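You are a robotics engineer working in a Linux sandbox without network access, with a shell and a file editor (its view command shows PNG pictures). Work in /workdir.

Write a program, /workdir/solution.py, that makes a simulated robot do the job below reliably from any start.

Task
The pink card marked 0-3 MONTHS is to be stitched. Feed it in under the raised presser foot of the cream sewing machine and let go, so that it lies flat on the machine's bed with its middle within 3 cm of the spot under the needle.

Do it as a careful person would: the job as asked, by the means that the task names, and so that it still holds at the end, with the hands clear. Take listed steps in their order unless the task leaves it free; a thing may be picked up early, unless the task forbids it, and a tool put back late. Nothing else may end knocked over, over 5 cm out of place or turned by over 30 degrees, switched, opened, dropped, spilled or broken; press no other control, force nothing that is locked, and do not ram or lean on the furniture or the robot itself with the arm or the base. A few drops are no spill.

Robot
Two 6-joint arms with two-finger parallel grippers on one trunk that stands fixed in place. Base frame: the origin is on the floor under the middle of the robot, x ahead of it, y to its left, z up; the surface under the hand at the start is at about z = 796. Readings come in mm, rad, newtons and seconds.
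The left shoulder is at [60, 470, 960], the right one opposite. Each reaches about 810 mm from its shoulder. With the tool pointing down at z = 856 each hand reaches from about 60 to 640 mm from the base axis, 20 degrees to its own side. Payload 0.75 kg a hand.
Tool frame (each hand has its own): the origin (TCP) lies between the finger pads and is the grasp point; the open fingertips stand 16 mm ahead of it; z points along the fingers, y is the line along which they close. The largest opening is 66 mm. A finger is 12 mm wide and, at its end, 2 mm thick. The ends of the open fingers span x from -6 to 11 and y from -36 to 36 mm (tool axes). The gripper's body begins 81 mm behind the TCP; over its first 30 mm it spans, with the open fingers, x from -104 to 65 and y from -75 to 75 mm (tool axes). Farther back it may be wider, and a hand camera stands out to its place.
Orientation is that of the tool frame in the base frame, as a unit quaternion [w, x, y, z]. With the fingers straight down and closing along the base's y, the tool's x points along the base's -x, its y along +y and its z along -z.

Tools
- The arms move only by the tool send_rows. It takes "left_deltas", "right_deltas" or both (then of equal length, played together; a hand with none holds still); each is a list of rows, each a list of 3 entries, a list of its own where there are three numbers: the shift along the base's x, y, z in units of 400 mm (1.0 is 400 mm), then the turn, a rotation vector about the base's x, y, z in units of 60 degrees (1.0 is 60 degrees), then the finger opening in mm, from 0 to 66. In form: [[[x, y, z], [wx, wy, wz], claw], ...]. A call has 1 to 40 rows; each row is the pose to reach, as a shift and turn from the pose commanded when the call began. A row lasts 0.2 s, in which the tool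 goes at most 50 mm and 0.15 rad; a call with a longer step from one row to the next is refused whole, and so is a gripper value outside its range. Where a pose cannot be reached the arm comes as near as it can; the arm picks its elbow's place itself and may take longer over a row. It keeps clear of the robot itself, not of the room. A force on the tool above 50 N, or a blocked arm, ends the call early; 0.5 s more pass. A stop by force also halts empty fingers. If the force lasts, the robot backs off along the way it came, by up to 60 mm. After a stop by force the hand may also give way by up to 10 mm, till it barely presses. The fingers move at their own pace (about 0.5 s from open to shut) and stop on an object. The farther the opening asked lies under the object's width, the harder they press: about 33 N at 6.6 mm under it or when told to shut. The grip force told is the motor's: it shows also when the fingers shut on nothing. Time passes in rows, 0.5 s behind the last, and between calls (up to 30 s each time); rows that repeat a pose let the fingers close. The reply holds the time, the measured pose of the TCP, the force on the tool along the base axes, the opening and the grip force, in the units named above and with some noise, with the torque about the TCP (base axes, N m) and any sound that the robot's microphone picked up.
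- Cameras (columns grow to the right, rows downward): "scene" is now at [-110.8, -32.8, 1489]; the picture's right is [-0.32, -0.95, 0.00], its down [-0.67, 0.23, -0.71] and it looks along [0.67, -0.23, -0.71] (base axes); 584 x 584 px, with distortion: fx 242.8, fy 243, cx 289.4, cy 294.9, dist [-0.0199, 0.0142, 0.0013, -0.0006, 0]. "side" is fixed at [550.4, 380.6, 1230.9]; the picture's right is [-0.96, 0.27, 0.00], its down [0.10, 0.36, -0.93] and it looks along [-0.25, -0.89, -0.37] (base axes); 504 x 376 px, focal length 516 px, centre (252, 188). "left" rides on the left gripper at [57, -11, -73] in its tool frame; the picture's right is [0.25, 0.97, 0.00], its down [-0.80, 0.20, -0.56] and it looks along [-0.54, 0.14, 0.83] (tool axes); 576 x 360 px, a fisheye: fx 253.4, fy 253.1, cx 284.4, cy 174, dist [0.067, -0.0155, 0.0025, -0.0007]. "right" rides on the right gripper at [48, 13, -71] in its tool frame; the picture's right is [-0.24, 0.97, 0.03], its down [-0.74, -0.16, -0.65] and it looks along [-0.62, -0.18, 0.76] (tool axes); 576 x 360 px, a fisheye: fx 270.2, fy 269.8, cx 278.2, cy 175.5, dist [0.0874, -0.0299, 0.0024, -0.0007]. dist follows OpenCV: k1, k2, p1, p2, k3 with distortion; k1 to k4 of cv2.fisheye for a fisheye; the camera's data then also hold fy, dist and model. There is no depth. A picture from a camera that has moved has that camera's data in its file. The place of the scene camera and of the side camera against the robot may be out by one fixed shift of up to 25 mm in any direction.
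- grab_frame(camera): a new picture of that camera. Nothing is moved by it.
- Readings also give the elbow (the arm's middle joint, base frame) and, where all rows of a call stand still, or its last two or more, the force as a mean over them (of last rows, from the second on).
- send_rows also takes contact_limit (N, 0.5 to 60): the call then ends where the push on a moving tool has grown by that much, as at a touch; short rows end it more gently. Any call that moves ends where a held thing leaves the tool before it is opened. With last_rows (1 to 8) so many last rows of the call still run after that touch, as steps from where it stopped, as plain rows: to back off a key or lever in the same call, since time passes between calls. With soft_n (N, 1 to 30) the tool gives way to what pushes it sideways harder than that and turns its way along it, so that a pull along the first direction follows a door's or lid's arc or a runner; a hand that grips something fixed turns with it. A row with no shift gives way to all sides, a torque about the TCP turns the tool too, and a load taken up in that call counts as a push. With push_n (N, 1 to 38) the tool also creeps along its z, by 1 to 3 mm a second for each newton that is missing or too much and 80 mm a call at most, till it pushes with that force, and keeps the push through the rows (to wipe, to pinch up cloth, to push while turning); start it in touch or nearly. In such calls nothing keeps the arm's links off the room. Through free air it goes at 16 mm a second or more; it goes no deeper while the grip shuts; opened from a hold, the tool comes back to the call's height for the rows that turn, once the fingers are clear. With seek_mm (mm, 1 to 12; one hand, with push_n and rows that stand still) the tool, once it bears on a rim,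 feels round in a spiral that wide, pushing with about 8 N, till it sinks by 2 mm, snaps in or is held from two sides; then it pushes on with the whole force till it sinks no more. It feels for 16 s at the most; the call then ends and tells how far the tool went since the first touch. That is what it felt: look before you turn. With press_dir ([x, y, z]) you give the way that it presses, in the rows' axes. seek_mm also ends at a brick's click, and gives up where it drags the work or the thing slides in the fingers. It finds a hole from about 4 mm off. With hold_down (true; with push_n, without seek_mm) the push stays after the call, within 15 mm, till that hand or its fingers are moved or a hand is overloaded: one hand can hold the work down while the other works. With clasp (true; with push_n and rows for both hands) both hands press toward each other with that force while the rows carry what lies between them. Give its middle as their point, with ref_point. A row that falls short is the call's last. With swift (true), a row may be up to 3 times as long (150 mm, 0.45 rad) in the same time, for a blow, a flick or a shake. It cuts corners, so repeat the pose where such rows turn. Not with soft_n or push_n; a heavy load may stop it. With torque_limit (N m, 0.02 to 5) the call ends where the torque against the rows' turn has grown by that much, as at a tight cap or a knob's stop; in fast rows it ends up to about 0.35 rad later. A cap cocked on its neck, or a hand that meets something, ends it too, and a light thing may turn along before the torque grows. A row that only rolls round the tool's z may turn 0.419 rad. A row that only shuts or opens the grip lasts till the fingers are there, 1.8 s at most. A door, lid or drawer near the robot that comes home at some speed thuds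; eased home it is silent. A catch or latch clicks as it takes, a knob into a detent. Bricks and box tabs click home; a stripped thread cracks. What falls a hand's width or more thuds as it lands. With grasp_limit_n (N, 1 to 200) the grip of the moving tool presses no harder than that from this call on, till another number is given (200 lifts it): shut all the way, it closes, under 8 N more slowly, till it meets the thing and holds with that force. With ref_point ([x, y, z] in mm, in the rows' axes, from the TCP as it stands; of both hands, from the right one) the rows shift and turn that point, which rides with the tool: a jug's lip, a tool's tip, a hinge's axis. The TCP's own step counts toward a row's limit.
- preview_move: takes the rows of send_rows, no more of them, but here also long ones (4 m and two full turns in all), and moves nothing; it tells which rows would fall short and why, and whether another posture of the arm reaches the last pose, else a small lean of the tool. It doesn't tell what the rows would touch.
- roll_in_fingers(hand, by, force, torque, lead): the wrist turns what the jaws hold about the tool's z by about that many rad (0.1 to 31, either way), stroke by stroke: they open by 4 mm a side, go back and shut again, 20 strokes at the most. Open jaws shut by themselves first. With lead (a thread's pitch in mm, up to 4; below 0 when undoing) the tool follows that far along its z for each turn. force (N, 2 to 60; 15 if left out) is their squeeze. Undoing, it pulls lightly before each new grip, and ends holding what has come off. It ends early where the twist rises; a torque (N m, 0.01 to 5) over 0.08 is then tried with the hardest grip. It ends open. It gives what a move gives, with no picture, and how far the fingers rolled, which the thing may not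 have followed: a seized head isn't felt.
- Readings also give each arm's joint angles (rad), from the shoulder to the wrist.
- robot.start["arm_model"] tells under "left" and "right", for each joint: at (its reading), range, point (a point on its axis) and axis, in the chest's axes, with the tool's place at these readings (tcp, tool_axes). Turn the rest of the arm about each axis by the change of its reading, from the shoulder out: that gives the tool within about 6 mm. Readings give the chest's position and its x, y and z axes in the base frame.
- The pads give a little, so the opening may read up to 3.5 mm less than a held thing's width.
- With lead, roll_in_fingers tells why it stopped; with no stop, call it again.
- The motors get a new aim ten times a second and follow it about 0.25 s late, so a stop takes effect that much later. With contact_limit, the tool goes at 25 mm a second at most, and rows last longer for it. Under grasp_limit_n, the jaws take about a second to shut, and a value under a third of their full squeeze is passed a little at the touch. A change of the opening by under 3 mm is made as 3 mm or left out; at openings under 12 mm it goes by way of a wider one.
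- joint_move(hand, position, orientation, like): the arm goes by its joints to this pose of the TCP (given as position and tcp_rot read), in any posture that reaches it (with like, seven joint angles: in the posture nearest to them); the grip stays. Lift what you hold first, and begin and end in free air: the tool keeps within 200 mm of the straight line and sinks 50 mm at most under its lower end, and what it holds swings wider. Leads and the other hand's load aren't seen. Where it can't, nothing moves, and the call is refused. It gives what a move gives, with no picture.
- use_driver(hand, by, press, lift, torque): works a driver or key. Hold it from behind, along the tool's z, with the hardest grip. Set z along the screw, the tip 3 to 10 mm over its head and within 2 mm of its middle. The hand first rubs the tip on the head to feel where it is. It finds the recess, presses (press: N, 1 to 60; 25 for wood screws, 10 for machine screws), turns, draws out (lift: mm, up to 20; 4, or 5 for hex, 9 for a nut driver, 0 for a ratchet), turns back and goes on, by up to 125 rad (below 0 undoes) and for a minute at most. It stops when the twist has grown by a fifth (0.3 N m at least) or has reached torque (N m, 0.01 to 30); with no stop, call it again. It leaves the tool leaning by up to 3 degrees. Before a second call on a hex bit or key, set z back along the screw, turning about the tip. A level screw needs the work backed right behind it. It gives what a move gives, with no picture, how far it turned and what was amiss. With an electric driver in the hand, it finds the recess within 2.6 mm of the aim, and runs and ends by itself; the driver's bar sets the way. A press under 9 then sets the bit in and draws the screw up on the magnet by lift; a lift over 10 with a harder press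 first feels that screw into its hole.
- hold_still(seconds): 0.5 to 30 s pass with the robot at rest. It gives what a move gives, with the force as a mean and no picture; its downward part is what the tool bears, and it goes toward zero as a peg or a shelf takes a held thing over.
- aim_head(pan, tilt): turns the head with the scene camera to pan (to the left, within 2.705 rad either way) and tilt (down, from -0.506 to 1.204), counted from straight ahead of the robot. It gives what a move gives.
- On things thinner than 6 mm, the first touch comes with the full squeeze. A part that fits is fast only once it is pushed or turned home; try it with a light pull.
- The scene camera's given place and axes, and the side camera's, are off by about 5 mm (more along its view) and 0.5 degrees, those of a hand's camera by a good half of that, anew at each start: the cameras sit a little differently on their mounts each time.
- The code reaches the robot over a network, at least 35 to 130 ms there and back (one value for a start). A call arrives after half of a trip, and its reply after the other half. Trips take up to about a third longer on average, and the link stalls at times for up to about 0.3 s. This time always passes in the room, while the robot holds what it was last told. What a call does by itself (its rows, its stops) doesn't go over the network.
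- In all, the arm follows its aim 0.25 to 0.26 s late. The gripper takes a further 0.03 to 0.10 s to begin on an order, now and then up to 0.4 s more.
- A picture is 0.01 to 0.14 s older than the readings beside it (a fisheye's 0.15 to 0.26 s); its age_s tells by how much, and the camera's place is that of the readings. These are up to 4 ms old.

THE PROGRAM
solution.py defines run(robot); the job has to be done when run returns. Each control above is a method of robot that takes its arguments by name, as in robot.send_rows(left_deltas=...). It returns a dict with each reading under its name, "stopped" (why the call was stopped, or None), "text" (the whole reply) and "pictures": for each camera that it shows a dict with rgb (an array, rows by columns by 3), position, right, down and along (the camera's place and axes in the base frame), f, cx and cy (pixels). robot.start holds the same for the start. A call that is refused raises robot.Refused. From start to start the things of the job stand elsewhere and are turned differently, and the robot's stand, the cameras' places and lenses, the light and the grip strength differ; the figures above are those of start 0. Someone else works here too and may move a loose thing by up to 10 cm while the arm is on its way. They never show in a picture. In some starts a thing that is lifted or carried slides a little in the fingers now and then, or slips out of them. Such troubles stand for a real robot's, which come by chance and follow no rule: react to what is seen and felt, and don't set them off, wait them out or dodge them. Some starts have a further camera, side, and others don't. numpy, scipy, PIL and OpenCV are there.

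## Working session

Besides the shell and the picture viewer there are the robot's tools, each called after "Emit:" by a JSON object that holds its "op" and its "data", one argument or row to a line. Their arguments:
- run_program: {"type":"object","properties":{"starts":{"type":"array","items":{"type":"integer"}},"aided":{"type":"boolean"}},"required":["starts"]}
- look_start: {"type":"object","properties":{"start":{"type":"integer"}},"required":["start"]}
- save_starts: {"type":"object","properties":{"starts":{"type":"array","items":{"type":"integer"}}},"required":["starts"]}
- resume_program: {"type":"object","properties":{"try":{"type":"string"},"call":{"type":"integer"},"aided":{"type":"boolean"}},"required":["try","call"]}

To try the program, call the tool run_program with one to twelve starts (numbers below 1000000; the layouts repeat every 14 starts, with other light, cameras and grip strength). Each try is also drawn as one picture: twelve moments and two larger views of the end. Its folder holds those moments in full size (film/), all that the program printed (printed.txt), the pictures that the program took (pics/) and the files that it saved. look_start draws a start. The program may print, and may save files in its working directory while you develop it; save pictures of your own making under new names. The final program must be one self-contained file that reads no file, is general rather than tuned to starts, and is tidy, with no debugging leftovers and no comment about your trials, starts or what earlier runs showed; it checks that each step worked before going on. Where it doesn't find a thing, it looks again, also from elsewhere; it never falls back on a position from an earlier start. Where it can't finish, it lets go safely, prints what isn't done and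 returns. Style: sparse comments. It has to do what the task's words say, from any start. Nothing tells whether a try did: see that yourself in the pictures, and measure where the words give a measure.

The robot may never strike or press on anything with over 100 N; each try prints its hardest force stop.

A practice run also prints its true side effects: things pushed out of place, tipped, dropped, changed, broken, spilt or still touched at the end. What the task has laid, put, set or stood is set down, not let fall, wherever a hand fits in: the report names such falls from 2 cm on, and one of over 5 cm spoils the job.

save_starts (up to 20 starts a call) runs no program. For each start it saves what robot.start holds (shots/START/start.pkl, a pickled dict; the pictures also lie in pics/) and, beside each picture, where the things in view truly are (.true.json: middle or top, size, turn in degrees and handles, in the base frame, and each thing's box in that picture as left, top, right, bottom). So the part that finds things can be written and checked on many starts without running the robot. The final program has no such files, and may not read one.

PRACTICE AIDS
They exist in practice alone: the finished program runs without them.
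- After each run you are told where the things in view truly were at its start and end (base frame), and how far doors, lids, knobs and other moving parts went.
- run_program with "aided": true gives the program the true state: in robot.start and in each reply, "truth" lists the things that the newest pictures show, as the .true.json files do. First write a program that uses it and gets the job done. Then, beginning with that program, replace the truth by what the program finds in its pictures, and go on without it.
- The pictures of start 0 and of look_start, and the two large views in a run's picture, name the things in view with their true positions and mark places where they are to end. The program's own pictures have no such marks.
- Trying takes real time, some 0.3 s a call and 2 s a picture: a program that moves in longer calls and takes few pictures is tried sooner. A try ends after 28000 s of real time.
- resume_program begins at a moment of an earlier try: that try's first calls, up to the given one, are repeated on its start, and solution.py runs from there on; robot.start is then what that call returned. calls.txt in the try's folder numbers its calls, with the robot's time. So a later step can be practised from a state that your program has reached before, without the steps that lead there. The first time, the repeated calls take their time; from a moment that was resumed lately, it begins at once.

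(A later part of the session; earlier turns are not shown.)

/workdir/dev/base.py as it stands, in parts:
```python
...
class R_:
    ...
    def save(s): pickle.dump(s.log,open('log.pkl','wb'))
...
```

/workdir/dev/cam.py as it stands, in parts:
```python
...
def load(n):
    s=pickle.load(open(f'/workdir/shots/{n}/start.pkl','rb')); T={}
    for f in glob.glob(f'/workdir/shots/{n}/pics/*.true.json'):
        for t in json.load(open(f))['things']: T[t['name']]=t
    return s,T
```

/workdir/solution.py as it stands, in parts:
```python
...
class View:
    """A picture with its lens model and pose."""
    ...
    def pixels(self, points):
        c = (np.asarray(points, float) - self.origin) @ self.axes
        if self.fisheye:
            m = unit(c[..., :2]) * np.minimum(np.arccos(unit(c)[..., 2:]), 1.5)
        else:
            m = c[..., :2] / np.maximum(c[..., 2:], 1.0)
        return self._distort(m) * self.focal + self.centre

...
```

View /workdir/m1.png

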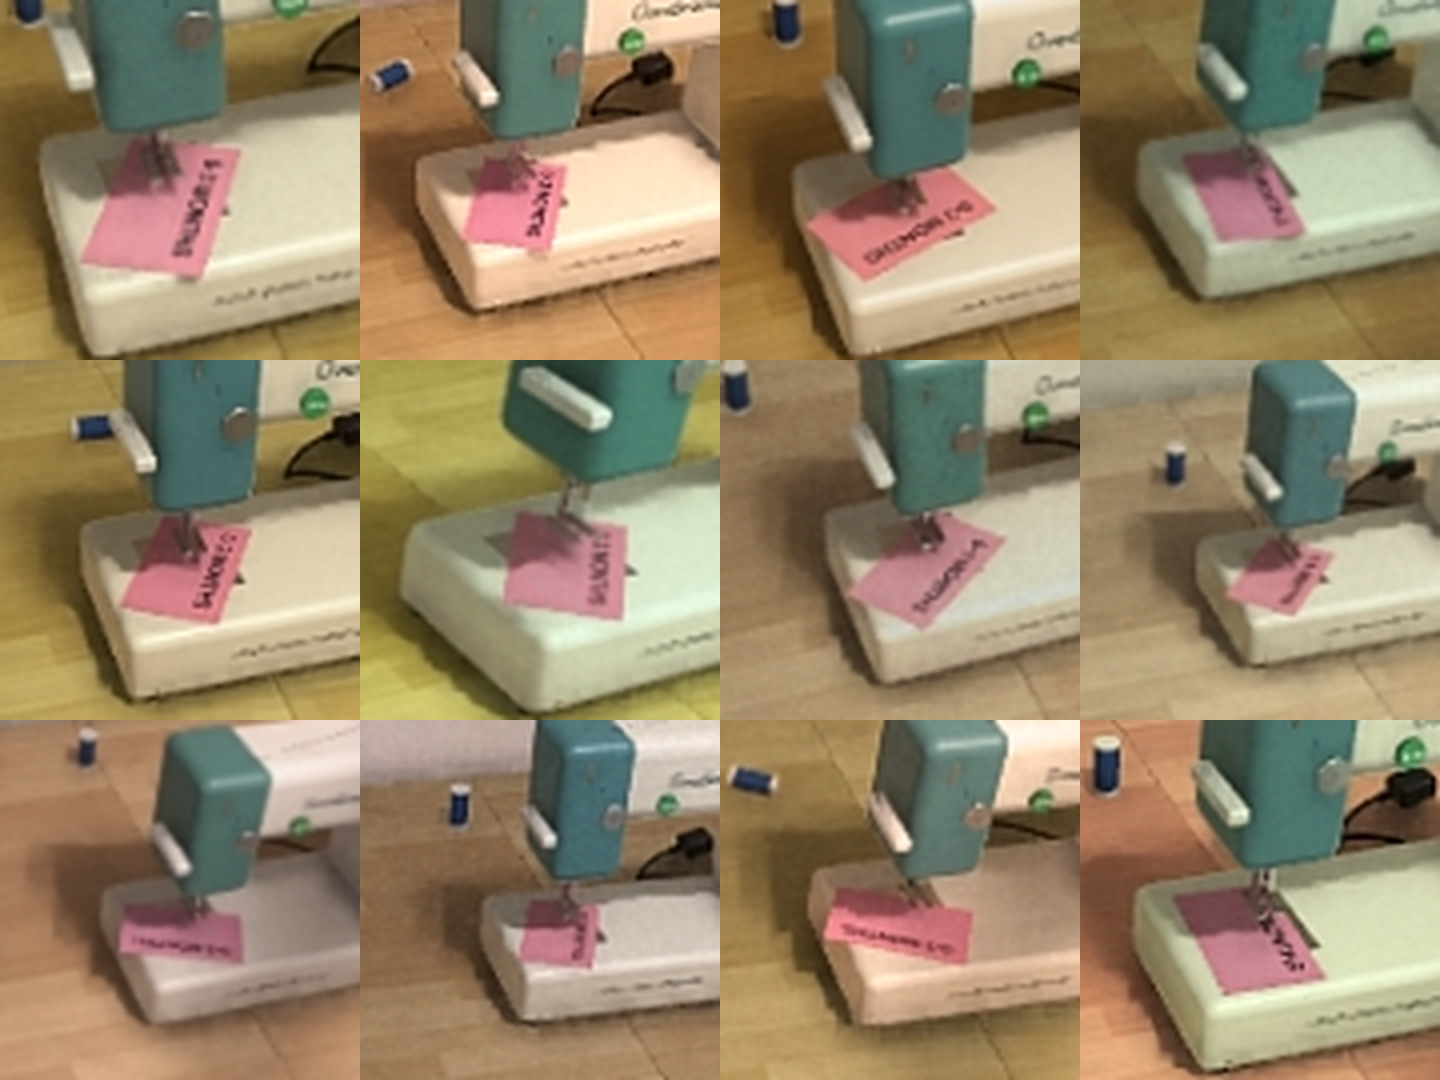

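View /workdir/m2.png

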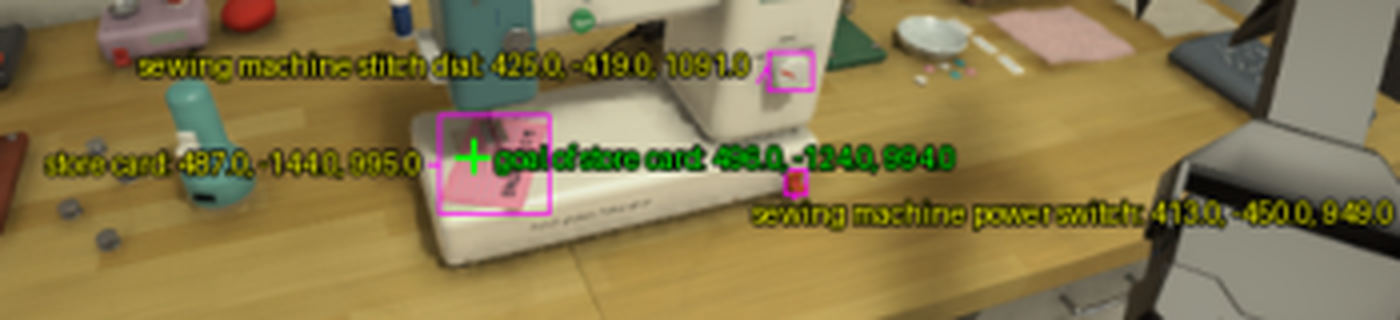

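```bash
cd /workdir; cmp solution.py runs/044_start1000/solution.py && echo same file
```

```text
same file
```

Emit:
{"op": "run_program", "data": {
  "starts": [1012,1013,23451,34568,45679,56790,67901,78012,89123,90234,412345,523456],
  "aided": false
}}

```text
start 1012: the program ran to its end; ended at 141 s after 77 calls; force stops 0; side effects: none; picture: runs/045_start1012/film.png
truly, at the start (base frame, mm): store card middle [458.0, 41.0, 804.0], turned -175.0 degrees; sewing machine bed top [585.0, -266.0, 868.0], turned -85.0 degrees; sewing machine foot lever middle [564.0, -202.0, 988.0], turned to 0.1 degrees (shut 0.0, open 50.0); sewing machine sew button middle [553.0, -315.0, 1009.0], slid to -0.0 (shut 0.0, open 3.0); fabric shaver power switch middle [633.0, -24.0, 881.0], slid to -0.0 (shut 0.0, open 13.0); bobbin middle [602.0, 121.0, 808.0], turned -156.0 degrees; denim patch middle [427.0, 322.0, 804.0], its own corners [[482.0, 383.0, 804.0], [372.0, 374.0, 807.0], [374.0, 265.0, 804.0], [484.0, 273.0, 804.0]], 100% lying open; bobbin middle [611.0, 75.0, 808.0], turned -151.0 degrees; belt punch lever middle [662.0, 253.0, 1019.0], turned to -0.0 degrees (shut 0.0, open 32.0); fabric shaver middle [652.0, -7.0, 865.0], turned -49.0 degrees; sewing machine presser foot middle [594.0, -246.0, 909.0], slid to 0.0 (shut 0.0, open 21.0); belt punch ram middle [689.0, 256.0, 940.0], slid to -0.0 (shut 0.0, open 35.0); sewing machine middle [602.0, -357.0, 948.0], turned -85.0 degrees; sewing machine stitch dial middle [538.0, -486.0, 951.0], turned to 0.0 degrees (shut 0.0, open 120.0); bobbin middle [711.0, 60.0, 808.0], turned 141.0 degrees
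truly, at the end (base frame, mm): store card middle [569.0, -238.0, 869.0], turned 132.0 degrees; sewing machine bed top [585.0, -266.0, 868.0], turned -85.0 degrees; sewing machine stitch dial middle [538.0, -486.0, 951.0], turned to 0.0 degrees (shut 0.0, open 120.0)
truly, parts that move: sewing machine foot lever turns from 0 (shut) to 50 (open) degrees: 0.1 at the start, 0.1 to 0.1 on the way, 0.1 at the end; sewing machine sew button slides from 0 (shut) to 3 (open) mm: -0 at the start, -0 to -0 on the way, -0 at the end; fabric shaver power switch slides from 0 (shut) to 13 (open) mm: -0 at the start, -0 to -0 on the way, -0 at the end; belt punch lever turns from 0 (shut) to 32 (open) degrees: -0 at the start, -0 to -0 on the way, -0 at the end; sewing machine presser foot slides from 0 (shut) to 21 (open) mm: 0 at the start, 0 to 0 on the way, 0 at the end; belt punch ram slides from 0 (shut) to 35 (open) mm: -0 at the start, -0 to -0 on the way, -0 at the end; sewing machine stitch dial turns from 0 (shut) to 120 (open) degrees: 0 at the start, 0 to 0 on the way, 0 at the end; hook rail first hook turns from 0 (shut) to 42 (open) degrees: 0 at the start, 0 to 0 on the way, 0 at the end
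Done: the card lies on the bed, its middle 13 mm from the needle.

start 1013: the program ran to its end; ended at 208 s after 124 calls; force stops 0; side effects: none; picture: runs/045_start1013/film.png
truly, at the start (base frame, mm): store card middle [493.0, 132.0, 891.0], turned -174.0 degrees; sewing machine bed top [626.0, -104.0, 962.0], turned -84.0 degrees; blue bib middle [414.0, 758.0, 890.0], its own corners [[477.0, 842.0, 890.0], [344.0, 830.0, 890.0], [353.0, 677.0, 890.0], [485.0, 689.0, 891.0]], 100% lying open; denim patch middle [436.0, 551.0, 891.0], its own corners [[496.0, 620.0, 891.0], [374.0, 608.0, 895.0], [378.0, 486.0, 891.0], [501.0, 497.0, 891.0]], 100% lying open; sewing machine sew button middle [592.0, -160.0, 1120.0], slid to -0.0 (shut 0.0, open 3.0); sewing machine foot lever middle [602.0, -33.0, 1097.0], turned to 0.1 degrees (shut 0.0, open 50.0); sewing machine needle bar middle [622.0, -83.0, 1035.0], slid to 1.0 (shut 0.0, open 28.0); sewing machine presser foot middle [637.0, -82.0, 1009.0], slid to 0.0 (shut 0.0, open 24.0); yarn winder crank middle [582.0, 815.0, 952.0], turned to -0.0 degrees (shut 0.0, open 360.0); sewing machine middle [648.0, -206.0, 1052.0], turned -84.0 degrees
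truly, at the end (base frame, mm): store card middle [621.0, -76.0, 964.0], turned 175.0 degrees; sewing machine bed top [626.0, -104.0, 962.0], turned -84.0 degrees; denim patch middle [436.0, 551.0, 891.0], its own corners [[496.0, 620.0, 891.0], [374.0, 608.0, 895.0], [378.0, 486.0, 891.0], [501.0, 497.0, 891.0]], 100% lying open
truly, parts that move: sewing machine sew button slides from 0 (shut) to 3 (open) mm: -0 at the start, -0 to -0 on the way, -0 at the end; sewing machine foot lever turns from 0 (shut) to 50 (open) degrees: 0.1 at the start, 0.1 to 0.1 on the way, 0.1 at the end; sewing machine needle bar slides from 0 (shut) to 28 (open) mm: 1 at the start, 1 to 1.3 on the way, 1.3 at the end; sewing machine presser foot slides from 0 (shut) to 24 (open) mm: 0 at the start, 0 to 0 on the way, 0 at the end; yarn winder crank turns from 0 (shut) to 360 (open) degrees: -0 at the start, -0 to -0 on the way, -0 at the end; sewing machine stitch dial turns from 0 (shut) to 120 (open) degrees: 0 at the start, 0 to 0 on the way, 0 at the end; fabric shaver power switch slides from 0 (shut) to 15 (open) mm: -0 at the start, -0 to -0 on the way, -0 at the end; sewing machine power switch slides from 0 (shut) to 15 (open) mm: -0 at the start, -0 to -0 on the way, -0 at the end
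Setback: the card did not follow the finger.
Done: the card lies on the bed, its middle 7 mm from the needle.

start 23451: the program ran to its end; ended at 232 s after 137 calls; force stops 0; side effects: none; picture: runs/045_start23451/film.png
truly, at the start (base frame, mm): store card middle [760.0, -286.0, 840.0], turned 175.0 degrees; sewing machine bed top [803.0, -512.0, 907.0], turned -95.0 degrees; sewing machine sew button middle [761.0, -556.0, 1054.0], slid to -0.0 (shut 0.0, open 3.0)
truly, at the end (base frame, mm): store card middle [800.0, -480.0, 908.0], turned 147.0 degrees; sewing machine bed top [803.0, -512.0, 907.0], turned -95.0 degrees
truly, parts that move: sewing machine sew button slides from 0 (shut) to 3 (open) mm: -0 at the start, -0 to -0 on the way, -0 at the end; sewing machine foot lever turns from 0 (shut) to 50 (open) degrees: 0.1 at the start, 0.1 to 0.1 on the way, 0.1 at the end; sewing machine presser foot slides from 0 (shut) to 22 (open) mm: 0 at the start, 0 to 0 on the way, 0 at the end; sewing machine stitch dial turns from 0 (shut) to 120 (open) degrees: 0 at the start, 0 to 0 on the way, 0 at the end; sewing machine power switch slides from 0 (shut) to 14 (open) mm: -0 at the start, -0 to -0 on the way, -0 at the end; sewing machine needle bar slides from 0 (shut) to 26 (open) mm: 1 at the start, 1 to 1.1 on the way, 1.1 at the end; fabric shaver power switch slides from 0 (shut) to 14 (open) mm: -0 at the start, -0 to -0 on the way, -0 at the end; belt punch ram slides from 0 (shut) to 37 (open) mm: -0 at the start, -0 to -0 on the way, -0 at the end
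Setback: the card did not follow the finger.
Done: the card lies on the bed, its middle 9 mm from the needle.

start 34568: the program ran to its end; ended at 138 s after 79 calls; force stops 0; side effects: none; picture: runs/045_start34568/film.png
truly, at the start (base frame, mm): store card middle [517.0, -226.0, 807.0], turned 173.0 degrees; sewing machine bed top [490.0, -482.0, 871.0], turned -97.0 degrees; sewing machine foot lever middle [483.0, -415.0, 992.0], turned to 0.1 degrees (shut 0.0, open 50.0); sewing machine sew button middle [448.0, -524.0, 1013.0], slid to -0.0 (shut 0.0, open 3.0); sewing machine needle bar middle [490.0, -463.0, 936.0], slid to 1.0 (shut 0.0, open 25.0); sewing machine presser foot middle [504.0, -465.0, 912.0], slid to 0.0 (shut 0.0, open 21.0); denim patch middle [458.0, 129.0, 807.0], its own corners [[525.0, 177.0, 806.0], [415.0, 192.0, 810.0], [394.0, 84.0, 806.0], [504.0, 69.0, 806.0]], 100% lying open; sewing machine middle [488.0, -576.0, 951.0], turned -97.0 degrees; sewing machine stitch dial middle [398.0, -689.0, 955.0], turned to 0.0 degrees (shut 0.0, open 120.0); fabric shaver power switch middle [594.0, -179.0, 885.0], slid to -0.0 (shut 0.0, open 13.0); bobbin middle [593.0, -126.0, 811.0], turned 146.0 degrees; belt punch lever middle [675.0, 12.0, 1023.0], turned to -0.0 degrees (shut 0.0, open 32.0); fabric shaver middle [615.0, -193.0, 868.0], turned -124.0 degrees; belt punch ram middle [702.0, 9.0, 944.0], slid to -0.0 (shut 0.0, open 35.0); bobbin middle [655.0, -83.0, 811.0], turned 134.0 degrees; blue bib middle [481.0, 314.0, 806.0], its own corners [[553.0, 375.0, 806.0], [435.0, 392.0, 806.0], [411.0, 256.0, 806.0], [530.0, 239.0, 807.0]], 100% lying open
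truly, at the end (base frame, mm): store card middle [488.0, -445.0, 872.0], turned 68.0 degrees; sewing machine bed top [490.0, -482.0, 871.0], turned -97.0 degrees; sewing machine sew button middle [448.0, -524.0, 1013.0], slid to -0.0 (shut 0.0, open 3.0); sewing machine stitch dial middle [398.0, -689.0, 955.0], turned to 0.0 degrees (shut 0.0, open 120.0); sewing machine hand wheel middle [465.0, -764.0, 1006.0], turned to -0.0 degrees (shut 0.0, open 360.0); hook rail first hook middle [540.0, 762.0, 1031.0], turned to 0.0 degrees (shut 0.0, open 42.0); sewing machine middle [488.0, -576.0, 951.0], turned -97.0 degrees; sewing machine foot lever middle [483.0, -415.0, 992.0], turned to 0.1 degrees (shut 0.0, open 50.0); sewing machine needle bar middle [491.0, -464.0, 935.0], slid to 1.3 (shut 0.0, open 25.0); sewing machine power switch middle [384.0, -714.0, 832.0], slid to -0.0 (shut 0.0, open 13.0)
truly, parts that move: sewing machine foot lever turns from 0 (shut) to 50 (open) degrees: 0.1 at the start, 0.1 to 0.1 on the way, 0.1 at the end; sewing machine sew button slides from 0 (shut) to 3 (open) mm: -0 at the start, -0 to -0 on the way, -0 at the end; sewing machine needle bar slides from 0 (shut) to 25 (open) mm: 1 at the start, 1 to 1.3 on the way, 1.3 at the end; sewing machine presser foot slides from 0 (shut) to 21 (open) mm: 0 at the start, 0 to 0 on the way, 0 at the end; sewing machine stitch dial turns from 0 (shut) to 120 (open) degrees: 0 at the start, 0 to 0 on the way, 0 at the end; fabric shaver power switch slides from 0 (shut) to 13 (open) mm: -0 at the start, -0 to -0 on the way, -0 at the end; belt punch lever turns from 0 (shut) to 32 (open) degrees: -0 at the start, -0 to -0 on the way, -0 at the end; belt punch ram slides from 0 (shut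) to 35 (open) mm: -0 at the start, -0 to -0 on the way, -0 at the end
Done: the card lies on the bed, its middle 19 mm from the needle.

start 45679: the program ran to its end; ended at 115 s after 74 calls; force stops 0; side effects: none; picture: runs/045_start45679/film.png
truly, at the start (base frame, mm): store card middle [568.0, -347.0, 925.0], turned -174.0 degrees; sewing machine bed top [632.0, -616.0, 999.0], turned -84.0 degrees; blue bib middle [422.0, 276.0, 925.0], its own corners [[487.0, 362.0, 925.0], [351.0, 352.0, 925.0], [358.0, 194.0, 925.0], [495.0, 204.0, 926.0]], 100% lying open; hook rail second hook middle [449.0, 764.0, 1167.0], turned to 42.0 degrees (shut 0.0, open 42.0); hook rail first hook middle [375.0, 793.0, 1183.0], turned to 0.0 degrees (shut 0.0, open 42.0); sewing machine foot lever middle [608.0, -542.0, 1138.0], turned to 0.1 degrees (shut 0.0, open 50.0); yarn winder crank middle [596.0, 333.0, 988.0], turned to -0.0 degrees (shut 0.0, open 360.0); fabric shaver power switch middle [669.0, -266.0, 1015.0], slid to -0.0 (shut 0.0, open 15.0); sewing machine needle bar middle [628.0, -594.0, 1074.0], slid to 1.0 (shut 0.0, open 29.0); hook rail third hook middle [516.0, 807.0, 1183.0], turned to 0.0 degrees (shut 0.0, open 42.0); sewing machine presser foot middle [643.0, -593.0, 1047.0], slid to 0.0 (shut 0.0, open 25.0); fabric shaver middle [692.0, -284.0, 996.0], turned -127.0 degrees; sewing machine sew button middle [596.0, -673.0, 1162.0], slid to -0.0 (shut 0.0, open 3.0); yarn winder cone middle [695.0, 372.0, 1022.0], turned to -0.0 degrees (shut 0.0, open 360.0); hook rail middle hook middle [586.0, 814.0, 1183.0], turned to 0.0 degrees (shut 0.0, open 42.0)
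truly, at the end (base frame, mm): store card middle [629.0, -596.0, 1000.0], turned 176.0 degrees; sewing machine bed top [632.0, -616.0, 999.0], turned -84.0 degrees; hook rail first hook middle [375.0, 793.0, 1183.0], turned to 0.0 degrees (shut 0.0, open 42.0); hook rail second hook middle [449.0, 764.0, 1167.0], turned to 42.0 degrees (shut 0.0, open 42.0); hook rail third hook middle [516.0, 807.0, 1183.0], turned to 0.0 degrees (shut 0.0, open 42.0); sewing machine sew button middle [596.0, -673.0, 1162.0], slid to -0.0 (shut 0.0, open 3.0); sewing machine foot lever middle [608.0, -542.0, 1138.0], turned to 0.1 degrees (shut 0.0, open 50.0); hook rail middle hook middle [586.0, 814.0, 1183.0], turned to 0.0 degrees (shut 0.0, open 42.0); sewing machine needle bar middle [628.0, -595.0, 1073.0], slid to 1.3 (shut 0.0, open 29.0); sewing machine stitch dial middle [581.0, -871.0, 1095.0], turned to 0.0 degrees (shut 0.0, open 120.0)
truly, parts that move: hook rail second hook turns from 0 (shut) to 42 (open) degrees: 42 at the start, 42 to 42 on the way, 42 at the end; hook rail first hook turns from 0 (shut) to 42 (open) degrees: 0 at the start, 0 to 0 on the way, 0 at the end; sewing machine foot lever turns from 0 (shut) to 50 (open) degrees: 0.1 at the start, 0.1 to 0.1 on the way, 0.1 at the end; yarn winder crank turns from 0 (shut) to 360 (open) degrees: -0 at the start, -0 to -0 on the way, -0 at the end; fabric shaver power switch slides from 0 (shut) to 15 (open) mm: -0 at the start, -0 to -0 on the way, -0 at the end; sewing machine needle bar slides from 0 (shut) to 29 (open) mm: 1 at the start, 1 to 1.3 on the way, 1.3 at the end; hook rail third hook turns from 0 (shut) to 42 (open) degrees: 0 at the start, 0 to 0 on the way, 0 at the end; sewing machine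 presser foot slides from 0 (shut) to 25 (open) mm: 0 at the start, 0 to 0 on the way, 0 at the end
Done: the card lies on the bed, its middle 1 mm from the needle.

start 56790: the program ran to its end; ended at 123 s after 78 calls; force stops 0; side effects: none; picture: runs/045_start56790/film.png
truly, at the start (base frame, mm): store card middle [375.0, -5.0, 920.0], turned -179.0 degrees; sewing machine bed top [497.0, -168.0, 994.0], turned -89.0 degrees; sewing machine sew button middle [456.0, -222.0, 1158.0], slid to -0.0 (shut 0.0, open 3.0); sewing machine foot lever middle [479.0, -92.0, 1134.0], turned to 0.1 degrees (shut 0.0, open 50.0); sewing machine needle bar middle [495.0, -146.0, 1069.0], slid to 1.0 (shut 0.0, open 29.0); sewing machine presser foot middle [510.0, -146.0, 1042.0], slid to 0.0 (shut 0.0, open 25.0); denim patch middle [362.0, 528.0, 920.0], its own corners [[430.0, 593.0, 919.0], [303.0, 592.0, 924.0], [296.0, 465.0, 919.0], [424.0, 466.0, 919.0]], 100% lying open; sewing machine middle [510.0, -275.0, 1087.0], turned -89.0 degrees; sewing machine stitch dial middle [425.0, -419.0, 1091.0], turned to 0.0 degrees (shut 0.0, open 120.0); belt punch lever middle [629.0, 429.0, 1170.0], turned to -0.0 degrees (shut 0.0, open 32.0); sewing machine power switch middle [413.0, -450.0, 949.0], slid to -0.0 (shut 0.0, open 15.0); blue bib middle [359.0, 744.0, 919.0], its own corners [[431.0, 825.0, 919.0], [293.0, 825.0, 919.0], [288.0, 666.0, 919.0], [426.0, 666.0, 920.0]], 100% lying open; belt punch ram middle [661.0, 429.0, 1078.0], slid to -0.0 (shut 0.0, open 41.0); sewing machine hand wheel middle [514.0, -494.0, 1150.0], turned to -0.0 degrees (shut 0.0, open 360.0); bobbin middle [565.0, 263.0, 925.0], turned 167.0 degrees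; bag strap middle [645.0, 569.0, 920.0], turned -179.0 degrees
truly, at the end (base frame, mm): store card middle [491.0, -146.0, 995.0], turned 149.0 degrees; sewing machine bed top [497.0, -168.0, 994.0], turned -89.0 degrees; sewing machine stitch dial middle [425.0, -419.0, 1091.0], turned to 0.0 degrees (shut 0.0, open 120.0); sewing machine hand wheel middle [514.0, -494.0, 1150.0], turned to 0.0 degrees (shut 0.0, open 360.0); denim patch middle [362.0, 528.0, 920.0], its own corners [[430.0, 593.0, 919.0], [303.0, 592.0, 924.0], [296.0, 465.0, 919.0], [424.0, 466.0, 919.0]], 100% lying open; blue bib middle [359.0, 744.0, 919.0], its own corners [[431.0, 825.0, 919.0], [293.0, 825.0, 919.0], [288.0, 666.0, 919.0], [426.0, 666.0, 920.0]], 100% lying open; sewing machine power switch middle [413.0, -450.0, 949.0], slid to -0.0 (shut 0.0, open 15.0); yarn winder crank middle [538.0, 787.0, 983.0], turned to -0.0 degrees (shut 0.0, open 360.0); snap press lever middle [650.0, -672.0, 1170.0], turned to -0.0 degrees (shut 0.0, open 32.0)
truly, parts that move: sewing machine sew button slides from 0 (shut) to 3 (open) mm: -0 at the start, -0 to -0 on the way, -0 at the end; sewing machine foot lever turns from 0 (shut) to 50 (open) degrees: 0.1 at the start, 0.1 to 0.1 on the way, 0.1 at the end; sewing machine needle bar slides from 0 (shut) to 29 (open) mm: 1 at the start, 1 to 1.1 on the way, 1.1 at the end; sewing machine presser foot slides from 0 (shut) to 25 (open) mm: 0 at the start, 0 to 0 on the way, 0 at the end; sewing machine stitch dial turns from 0 (shut) to 120 (open) degrees: 0 at the start, 0 to 0 on the way, 0 at the end; belt punch lever turns from 0 (shut) to 32 (open) degrees: -0 at the start, -0 to -0 on the way, -0 at the end; sewing machine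 power switch slides from 0 (shut) to 15 (open) mm: -0 at the start, -0 to -0 on the way, -0 at the end; belt punch ram slides from 0 (shut) to 41 (open) mm: -0 at the start, -0 to -0 on the way, -0 at the end
Done: the card lies on the bed, its middle 2 mm from the needle.

start 67901: the program ran to its end; ended at 163 s after 99 calls; force stops 0; side effects: none; picture: runs/045_start67901/film.png
truly, at the start (base frame, mm): store card middle [760.0, -286.0, 840.0], turned 175.0 degrees; sewing machine bed top [803.0, -512.0, 907.0], turned -95.0 degrees
truly, at the end (base frame, mm): store card middle [797.0, -480.0, 908.0], turned 161.0 degrees; sewing machine bed top [803.0, -512.0, 907.0], turned -95.0 degrees
truly, parts that move: sewing machine foot lever turns from 0 (shut) to 50 (open) degrees: 0.1 at the start, 0.1 to 0.1 on the way, 0.1 at the end; sewing machine presser foot slides from 0 (shut) to 22 (open) mm: 0 at the start, 0 to 0 on the way, 0 at the end; sewing machine sew button slides from 0 (shut) to 3 (open) mm: -0 at the start, -0 to -0 on the way, -0 at the end; fabric shaver power switch slides from 0 (shut) to 14 (open) mm: -0 at the start, -0 to -0 on the way, -0 at the end; sewing machine stitch dial turns from 0 (shut) to 120 (open) degrees: 0 at the start, 0 to 0 on the way, 0 at the end; sewing machine power switch slides from 0 (shut) to 14 (open) mm: -0 at the start, -0 to -0 on the way, -0 at the end; sewing machine needle bar slides from 0 (shut) to 26 (open) mm: 1 at the start, 1 to 1 on the way, 1 at the end; belt punch ram slides from 0 (shut) to 37 (open) mm: -0 at the start, -0 to -0 on the way, -0 at the end
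Done: the card lies on the bed, its middle 11 mm from the needle.

start 78012: the program ran to its end; ended at 195 s after 111 calls; force stops 0; side effects: none; picture: runs/045_start78012/film.png
truly, at the start (base frame, mm): store card middle [458.0, 41.0, 804.0], turned -175.0 degrees; sewing machine bed top [584.0, -266.0, 868.0], turned -85.0 degrees; sewing machine foot lever middle [564.0, -202.0, 988.0], turned to 0.1 degrees (shut 0.0, open 50.0); sewing machine sew button middle [553.0, -315.0, 1009.0], slid to -0.0 (shut 0.0, open 3.0); sewing machine needle bar middle [581.0, -248.0, 932.0], slid to 1.0 (shut 0.0, open 25.0); sewing machine presser foot middle [594.0, -246.0, 909.0], slid to 0.0 (shut 0.0, open 21.0); sewing machine middle [602.0, -357.0, 948.0], turned -85.0 degrees; denim patch middle [427.0, 322.0, 804.0], its own corners [[482.0, 382.0, 804.0], [372.0, 374.0, 807.0], [374.0, 265.0, 804.0], [484.0, 273.0, 804.0]], 100% lying open; sewing machine stitch dial middle [537.0, -486.0, 951.0], turned to 0.0 degrees (shut 0.0, open 120.0); fabric shaver power switch middle [633.0, -24.0, 881.0], slid to -0.0 (shut 0.0, open 13.0); belt punch lever middle [662.0, 253.0, 1019.0], turned to -0.0 degrees (shut 0.0, open 32.0); bobbin middle [602.0, 120.0, 808.0], turned -156.0 degrees; bobbin middle [611.0, 75.0, 808.0], turned -151.0 degrees
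truly, at the end (base frame, mm): store card middle [580.0, -244.0, 869.0], turned 136.0 degrees; sewing machine bed top [585.0, -266.0, 868.0], turned -85.0 degrees; sewing machine stitch dial middle [537.0, -486.0, 951.0], turned to 0.0 degrees (shut 0.0, open 120.0)
truly, parts that move: sewing machine foot lever turns from 0 (shut) to 50 (open) degrees: 0.1 at the start, 0.1 to 0.1 on the way, 0.1 at the end; sewing machine sew button slides from 0 (shut) to 3 (open) mm: -0 at the start, -0 to -0 on the way, -0 at the end; sewing machine needle bar slides from 0 (shut) to 25 (open) mm: 1 at the start, 1 to 1.3 on the way, 1.3 at the end; sewing machine presser foot slides from 0 (shut) to 21 (open) mm: 0 at the start, 0 to 0 on the way, 0 at the end; sewing machine stitch dial turns from 0 (shut) to 120 (open) degrees: 0 at the start, 0 to 0 on the way, 0 at the end; fabric shaver power switch slides from 0 (shut) to 13 (open) mm: -0 at the start, -0 to -0 on the way, -0 at the end; belt punch lever turns from 0 (shut) to 32 (open) degrees: -0 at the start, -0 to -0 on the way, -0 at the end; hook rail second hook turns from 0 (shut) to 42 (open) degrees: 42 at the start, 42 to 42 on the way, 42 at the end
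Setback: the card did not follow the finger.
Done: the card lies on the bed, its middle 5 mm from the needle.

start 89123: the program ran to its end; ended at 211 s after 117 calls; force stops 0; side effects: none; picture: runs/045_start89123/film.png
truly, at the start (base frame, mm): store card middle [657.0, -218.0, 812.0], turned 180.0 degrees; sewing machine bed top [719.0, -468.0, 877.0], turned -90.0 degrees; denim patch middle [615.0, 145.0, 812.0], its own corners [[676.0, 201.0, 812.0], [564.0, 203.0, 815.0], [556.0, 92.0, 812.0], [668.0, 90.0, 812.0]], 100% lying open; sewing machine sew button middle [682.0, -515.0, 1021.0], slid to -0.0 (shut 0.0, open 3.0); sewing machine foot lever middle [704.0, -401.0, 1000.0], turned to 0.1 degrees (shut 0.0, open 50.0)
truly, at the end (base frame, mm): store card middle [707.0, -428.0, 878.0], turned 176.0 degrees; sewing machine bed top [719.0, -468.0, 877.0], turned -90.0 degrees
truly, parts that move: sewing machine sew button slides from 0 (shut) to 3 (open) mm: -0 at the start, -0 to -0 on the way, -0 at the end; sewing machine foot lever turns from 0 (shut) to 50 (open) degrees: 0.1 at the start, 0.1 to 0.1 on the way, 0.1 at the end; sewing machine presser foot slides from 0 (shut) to 22 (open) mm: 0 at the start, 0 to 0 on the way, 0 at the end; fabric shaver power switch slides from 0 (shut) to 13 (open) mm: -0 at the start, -0 to -0 on the way, -0 at the end; sewing machine stitch dial turns from 0 (shut) to 120 (open) degrees: 0 at the start, 0 to 0 on the way, 0 at the end; sewing machine power switch slides from 0 (shut) to 13 (open) mm: -0 at the start, -0 to -0 on the way, -0 at the end; belt punch ram slides from 0 (shut) to 36 (open) mm: -0 at the start, -0 to -0 on the way, -0 at the end; belt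 punch lever turns from 0 (shut) to 32 (open) degrees: -0 at the start, -0 to -0 on the way, -0 at the end
Done: the card lies on the bed, its middle 20 mm from the needle.

start 90234: the program ran to its end; ended at 212 s after 122 calls; force stops 0; side effects: none; picture: runs/045_start90234/film.png
truly, at the start (base frame, mm): store card middle [458.0, 41.0, 804.0], turned -175.0 degrees; sewing machine bed top [584.0, -266.0, 868.0], turned -85.0 degrees; sewing machine foot lever middle [564.0, -202.0, 988.0], turned to 0.1 degrees (shut 0.0, open 50.0); sewing machine sew button middle [553.0, -315.0, 1009.0], slid to -0.0 (shut 0.0, open 3.0); sewing machine needle bar middle [581.0, -248.0, 932.0], slid to 1.0 (shut 0.0, open 25.0); fabric shaver power switch middle [633.0, -24.0, 881.0], slid to -0.0 (shut 0.0, open 13.0); sewing machine presser foot middle [594.0, -246.0, 909.0], slid to 0.0 (shut 0.0, open 21.0); bobbin middle [602.0, 120.0, 808.0], turned -156.0 degrees; bobbin middle [611.0, 75.0, 808.0], turned -151.0 degrees; denim patch middle [427.0, 322.0, 804.0], its own corners [[482.0, 382.0, 804.0], [372.0, 374.0, 807.0], [374.0, 265.0, 804.0], [484.0, 273.0, 804.0]], 100% lying open; fabric shaver middle [652.0, -7.0, 865.0], turned -49.0 degrees; belt punch lever middle [662.0, 253.0, 1019.0], turned to -0.0 degrees (shut 0.0, open 32.0); sewing machine middle [602.0, -357.0, 948.0], turned -85.0 degrees; belt punch ram middle [689.0, 256.0, 940.0], slid to -0.0 (shut 0.0, open 35.0); sewing machine stitch dial middle [537.0, -486.0, 951.0], turned to 0.0 degrees (shut 0.0, open 120.0); bobbin middle [711.0, 60.0, 808.0], turned 141.0 degrees
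truly, at the end (base frame, mm): store card middle [571.0, -233.0, 869.0], turned 125.0 degrees; sewing machine bed top [585.0, -266.0, 868.0], turned -85.0 degrees; sewing machine stitch dial middle [537.0, -486.0, 951.0], turned to 0.0 degrees (shut 0.0, open 120.0)
truly, parts that move: sewing machine foot lever turns from 0 (shut) to 50 (open) degrees: 0.1 at the start, 0.1 to 0.1 on the way, 0.1 at the end; sewing machine sew button slides from 0 (shut) to 3 (open) mm: -0 at the start, -0 to -0 on the way, -0 at the end; sewing machine needle bar slides from 0 (shut) to 25 (open) mm: 1 at the start, 1 to 1.3 on the way, 1.3 at the end; fabric shaver power switch slides from 0 (shut) to 13 (open) mm: -0 at the start, -0 to -0 on the way, -0 at the end; sewing machine presser foot slides from 0 (shut) to 21 (open) mm: 0 at the start, 0 to 0 on the way, 0 at the end; belt punch lever turns from 0 (shut) to 32 (open) degrees: -0 at the start, -0 to -0 on the way, -0 at the end; belt punch ram slides from 0 (shut) to 35 (open) mm: -0 at the start, -0 to -0 on the way, -0 at the end; sewing machine stitch dial turns from 0 (shut) to 120 (open) degrees: 0 at the start, 0 to 0 on the way, 0 at the end
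Done: the card lies on the bed, its middle 19 mm from the needle.

start 412345: the program ran to its end; ended at 129 s after 74 calls; force stops 0; side effects: none; picture: runs/045_start412345/film.png
truly, at the start (base frame, mm): store card middle [375.0, -211.0, 909.0], turned 178.0 degrees; sewing machine bed top [555.0, -430.0, 981.0], turned -92.0 degrees; sewing machine foot lever middle [541.0, -356.0, 1117.0], turned to 0.1 degrees (shut 0.0, open 50.0); sewing machine sew button middle [513.0, -481.0, 1140.0], slid to -0.0 (shut 0.0, open 3.0); blue bib middle [467.0, 459.0, 908.0], its own corners [[542.0, 534.0, 908.0], [408.0, 541.0, 908.0], [395.0, 387.0, 908.0], [529.0, 380.0, 909.0]], 100% lying open; sewing machine needle bar middle [554.0, -409.0, 1053.0], slid to 1.0 (shut 0.0, open 28.0); sewing machine presser foot middle [569.0, -410.0, 1027.0], slid to 0.0 (shut 0.0, open 24.0); denim patch middle [460.0, 250.0, 909.0], its own corners [[529.0, 310.0, 908.0], [406.0, 315.0, 913.0], [392.0, 193.0, 908.0], [516.0, 186.0, 908.0]], 100% lying open; yarn winder crank middle [643.0, 492.0, 970.0], turned to -0.0 degrees (shut 0.0, open 360.0); sewing machine middle [562.0, -535.0, 1071.0], turned -92.0 degrees; sewing machine stitch dial middle [472.0, -671.0, 1075.0], turned to 0.0 degrees (shut 0.0, open 120.0); fabric shaver power switch middle [639.0, -210.0, 996.0], slid to -0.0 (shut 0.0, open 15.0)
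truly, at the end (base frame, mm): store card middle [546.0, -399.0, 982.0], turned 153.0 degrees; sewing machine bed top [555.0, -430.0, 981.0], turned -92.0 degrees; sewing machine stitch dial middle [472.0, -671.0, 1075.0], turned to 0.0 degrees (shut 0.0, open 120.0); sewing machine sew button middle [513.0, -481.0, 1140.0], slid to -0.0 (shut 0.0, open 3.0); sewing machine hand wheel middle [555.0, -748.0, 1132.0], turned to -0.0 degrees (shut 0.0, open 360.0); sewing machine power switch middle [459.0, -699.0, 937.0], slid to -0.0 (shut 0.0, open 15.0); sewing machine middle [562.0, -535.0, 1071.0], turned -92.0 degrees; sewing machine foot lever middle [541.0, -356.0, 1117.0], turned to 0.1 degrees (shut 0.0, open 50.0); sewing machine needle bar middle [554.0, -409.0, 1053.0], slid to 1.3 (shut 0.0, open 28.0); blue bib middle [467.0, 459.0, 908.0], its own corners [[542.0, 534.0, 908.0], [408.0, 541.0, 908.0], [395.0, 387.0, 908.0], [529.0, 380.0, 909.0]], 100% lying open; hook rail second hook middle [557.0, 927.0, 1145.0], turned to 42.0 degrees (shut 0.0, open 42.0); sewing machine presser foot middle [569.0, -410.0, 1027.0], slid to 0.0 (shut 0.0, open 24.0)
truly, parts that move: sewing machine foot lever turns from 0 (shut) to 50 (open) degrees: 0.1 at the start, 0.1 to 0.1 on the way, 0.1 at the end; sewing machine sew button slides from 0 (shut) to 3 (open) mm: -0 at the start, -0 to -0 on the way, -0 at the end; sewing machine needle bar slides from 0 (shut) to 28 (open) mm: 1 at the start, 1 to 1.3 on the way, 1.3 at the end; sewing machine presser foot slides from 0 (shut) to 24 (open) mm: 0 at the start, 0 to 0 on the way, 0 at the end; yarn winder crank turns from 0 (shut) to 360 (open) degrees: -0 at the start, -0 to -0 on the way, -0 at the end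; sewing machine stitch dial turns from 0 (shut) to 120 (open) degrees: 0 at the start, 0 to 0 on the way, 0 at the end; fabric shaver power switch slides from 0 (shut) to 15 (open) mm: -0 at the start, -0 to -0 on the way, -0 at the end; sewing machine power switch slides from 0 (shut) to 15 (open) mm: -0 at the start, -0 to -0 on the way, -0 at the end
Done: the card lies on the bed, its middle 12 mm from the needle.

start 523456: the program ran to its end; ended at 161 s after 96 calls; force stops 0; side effects: none; picture: runs/045_start523456/film.png
truly, at the start (base frame, mm): store card middle [438.0, -43.0, 933.0], turned 179.0 degrees; sewing machine bed top [500.0, -272.0, 1007.0], turned -91.0 degrees; sewing machine foot lever middle [485.0, -196.0, 1147.0], turned to 0.1 degrees (shut 0.0, open 50.0); sewing machine sew button middle [457.0, -325.0, 1171.0], slid to -0.0 (shut 0.0, open 3.0); sewing machine needle bar middle [499.0, -251.0, 1082.0], slid to 1.0 (shut 0.0, open 29.0); sewing machine presser foot middle [514.0, -251.0, 1055.0], slid to 0.0 (shut 0.0, open 25.0); denim patch middle [394.0, 426.0, 933.0], its own corners [[465.0, 488.0, 933.0], [337.0, 493.0, 938.0], [325.0, 366.0, 933.0], [453.0, 361.0, 933.0]], 100% lying open; blue bib middle [399.0, 641.0, 933.0], its own corners [[475.0, 719.0, 933.0], [338.0, 725.0, 933.0], [326.0, 567.0, 933.0], [463.0, 560.0, 934.0]], 100% lying open; sewing machine middle [509.0, -380.0, 1100.0], turned -91.0 degrees; sewing machine stitch dial middle [418.0, -520.0, 1104.0], turned to 0.0 degrees (shut 0.0, open 120.0); yarn winder crank middle [580.0, 677.0, 997.0], turned to -0.0 degrees (shut 0.0, open 360.0); belt punch lever middle [656.0, 316.0, 1183.0], turned to -0.0 degrees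 (shut 0.0, open 32.0); fabric shaver power switch middle [585.0, 39.0, 1024.0], slid to -0.0 (shut 0.0, open 15.0); sewing machine power switch middle [405.0, -550.0, 962.0], slid to -0.0 (shut 0.0, open 15.0); belt punch ram middle [688.0, 316.0, 1091.0], slid to -0.0 (shut 0.0, open 41.0); bag strap middle [678.0, 456.0, 934.0], turned 179.0 degrees
truly, at the end (base frame, mm): store card middle [499.0, -241.0, 1009.0], turned 140.0 degrees; sewing machine bed top [500.0, -272.0, 1007.0], turned -91.0 degrees; sewing machine stitch dial middle [418.0, -520.0, 1104.0], turned to 0.0 degrees (shut 0.0, open 120.0); sewing machine power switch middle [405.0, -550.0, 962.0], slid to -0.0 (shut 0.0, open 15.0); blue bib middle [399.0, 641.0, 933.0], its own corners [[475.0, 719.0, 933.0], [338.0, 725.0, 933.0], [326.0, 567.0, 933.0], [463.0, 560.0, 934.0]], 100% lying open; sewing machine sew button middle [457.0, -325.0, 1171.0], slid to -0.0 (shut 0.0, open 3.0); denim patch middle [394.0, 426.0, 933.0], its own corners [[465.0, 488.0, 933.0], [337.0, 493.0, 938.0], [325.0, 366.0, 933.0], [453.0, 361.0, 933.0]], 100% lying open; sewing machine middle [509.0, -380.0, 1100.0], turned -91.0 degrees; yarn winder crank middle [580.0, 677.0, 997.0], turned to -0.0 degrees (shut 0.0, open 360.0); snap press lever middle [632.0, -781.0, 1183.0], turned to -0.0 degrees (shut 0.0, open 32.0)
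truly, parts that move: sewing machine foot lever turns from 0 (shut) to 50 (open) degrees: 0.1 at the start, 0.1 to 0.1 on the way, 0.1 at the end; sewing machine sew button slides from 0 (shut) to 3 (open) mm: -0 at the start, -0 to -0 on the way, -0 at the end; sewing machine needle bar slides from 0 (shut) to 29 (open) mm: 1 at the start, 1 to 1.5 on the way, 1.5 at the end; sewing machine presser foot slides from 0 (shut) to 25 (open) mm: 0 at the start, 0 to 0 on the way, 0 at the end; sewing machine stitch dial turns from 0 (shut) to 120 (open) degrees: 0 at the start, 0 to 0 on the way, 0 at the end; yarn winder crank turns from 0 (shut) to 360 (open) degrees: -0 at the start, -0 to -0 on the way, -0 at the end; belt punch lever turns from 0 (shut) to 32 (open) degrees: -0 at the start, -0 to -0 on the way, -0 at the end; fabric shaver power switch slides from 0 (shut) to 15 (open) mm: -0 at the start, -0 to -0 on the way, -0 at the end
Done: the card lies on the bed, its middle 9 mm from the needle.
```

```bash
cd /workdir; python - <<'E'
from PIL import Image
import glob, json, numpy as np, sys
sys.path.insert(0,'/workdir')
import solution as S
# card end, needle xy (from the needle bar; for two layouts from the bed's top), bed top z
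R={1000:((487,-144,995),(495,-146),994),1001:((571,-305,984),(581,-313),983),1002:((521,-234,866),(518,-238),865),
1003:((606,-442,902),(617,-455),901),1004:((501,-250,1009),(499,-251),1007),1005:((627,-591,1000),(628,-595),999),
1006:((525,-191,900),(536,-197),898),1007:((713,-439,878),(717,-449),877),1008:((496,-414,862),(498,-427),861),
1009:((800,-482,908),(803,-493),907),1010:((487,-448,872),(490,-463),871),1011:((554,-396,982),(554,-409),981),
1012:((569,-238,869),(581,-248),868),1013:((621,-76,964),(622,-83),962),23451:((800,-480,908),(803,-493),907),
34568:((488,-445,872),(491,-464),871),45679:((629,-596,1000),(628,-595),999),56790:((491,-146,995),(495,-146),994),
67901:((797,-480,908),(803,-493),907),78012:((580,-244,869),(581,-248),868),89123:((707,-428,878),(717,-449),877),
90234:((571,-233,869),(581,-248),868),412345:((546,-399,982),(554,-409),981),523456:((499,-241,1009),(499,-251),1007)}
for s,(c,n,z) in R.items(): print(s, s%14, round(float(np.hypot(c[0]-n[0],c[1]-n[1]))), c[2]-z)
W=Image.new('RGB',(4*360,3*360))
for i,s in enumerate(list(R)[12:]):
    f=sorted(glob.glob(f'runs/045_start{s}/pics/*_scene.png'))[-1]
    d=json.load(open(f[:-4]+'.json')); im=Image.open(f).convert('RGB'); d['rgb']=np.array(im)
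    u,v=S.View(d).pixels(np.array(R[s][0],float))
    W.paste(im.crop((int(u-45),int(v-50),int(u+45),int(v+40))).resize((360,360),Image.LANCZOS),(i%4*360,i//4*360))
W.save('m1.png')
E
grep -c Setback runs/04[45]_*/printed.txt | grep -v ':0'; cmp solution.py runs/045_start1012/solution.py && echo same
```

```text
1000 6 8 1
1001 7 13 1
1002 8 5 1
1003 9 17 1
1004 10 2 2
1005 11 4 1
1006 12 13 2
1007 13 11 1
1008 0 13 1
1009 1 11 1
1010 2 15 1
1011 3 13 1
1012 4 16 1
1013 5 7 2
23451 1 13 1
34568 2 19 1
45679 11 1 1
56790 6 4 1
67901 1 14 1
78012 4 4 1
89123 13 23 1
90234 4 18 1
412345 3 13 1
523456 10 10 2
runs/044_start1006/printed.txt:1
runs/045_start1013/printed.txt:1
runs/045_start23451/printed.txt:1
runs/045_start78012/printed.txt:1
same
```

View /workdir/m1.png

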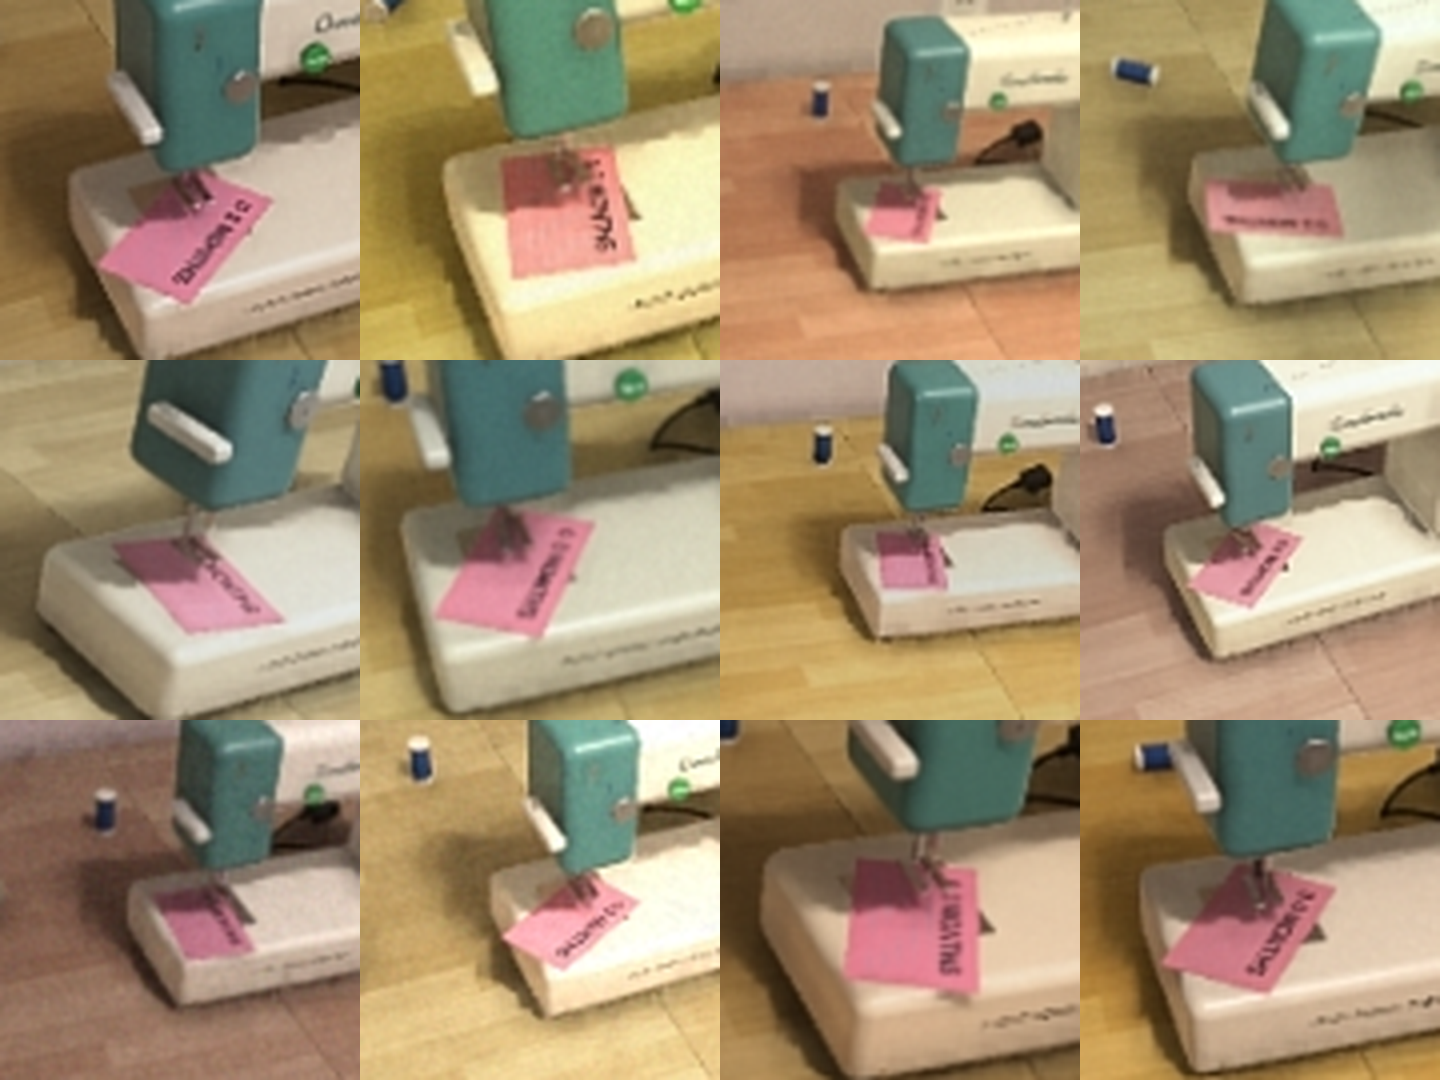

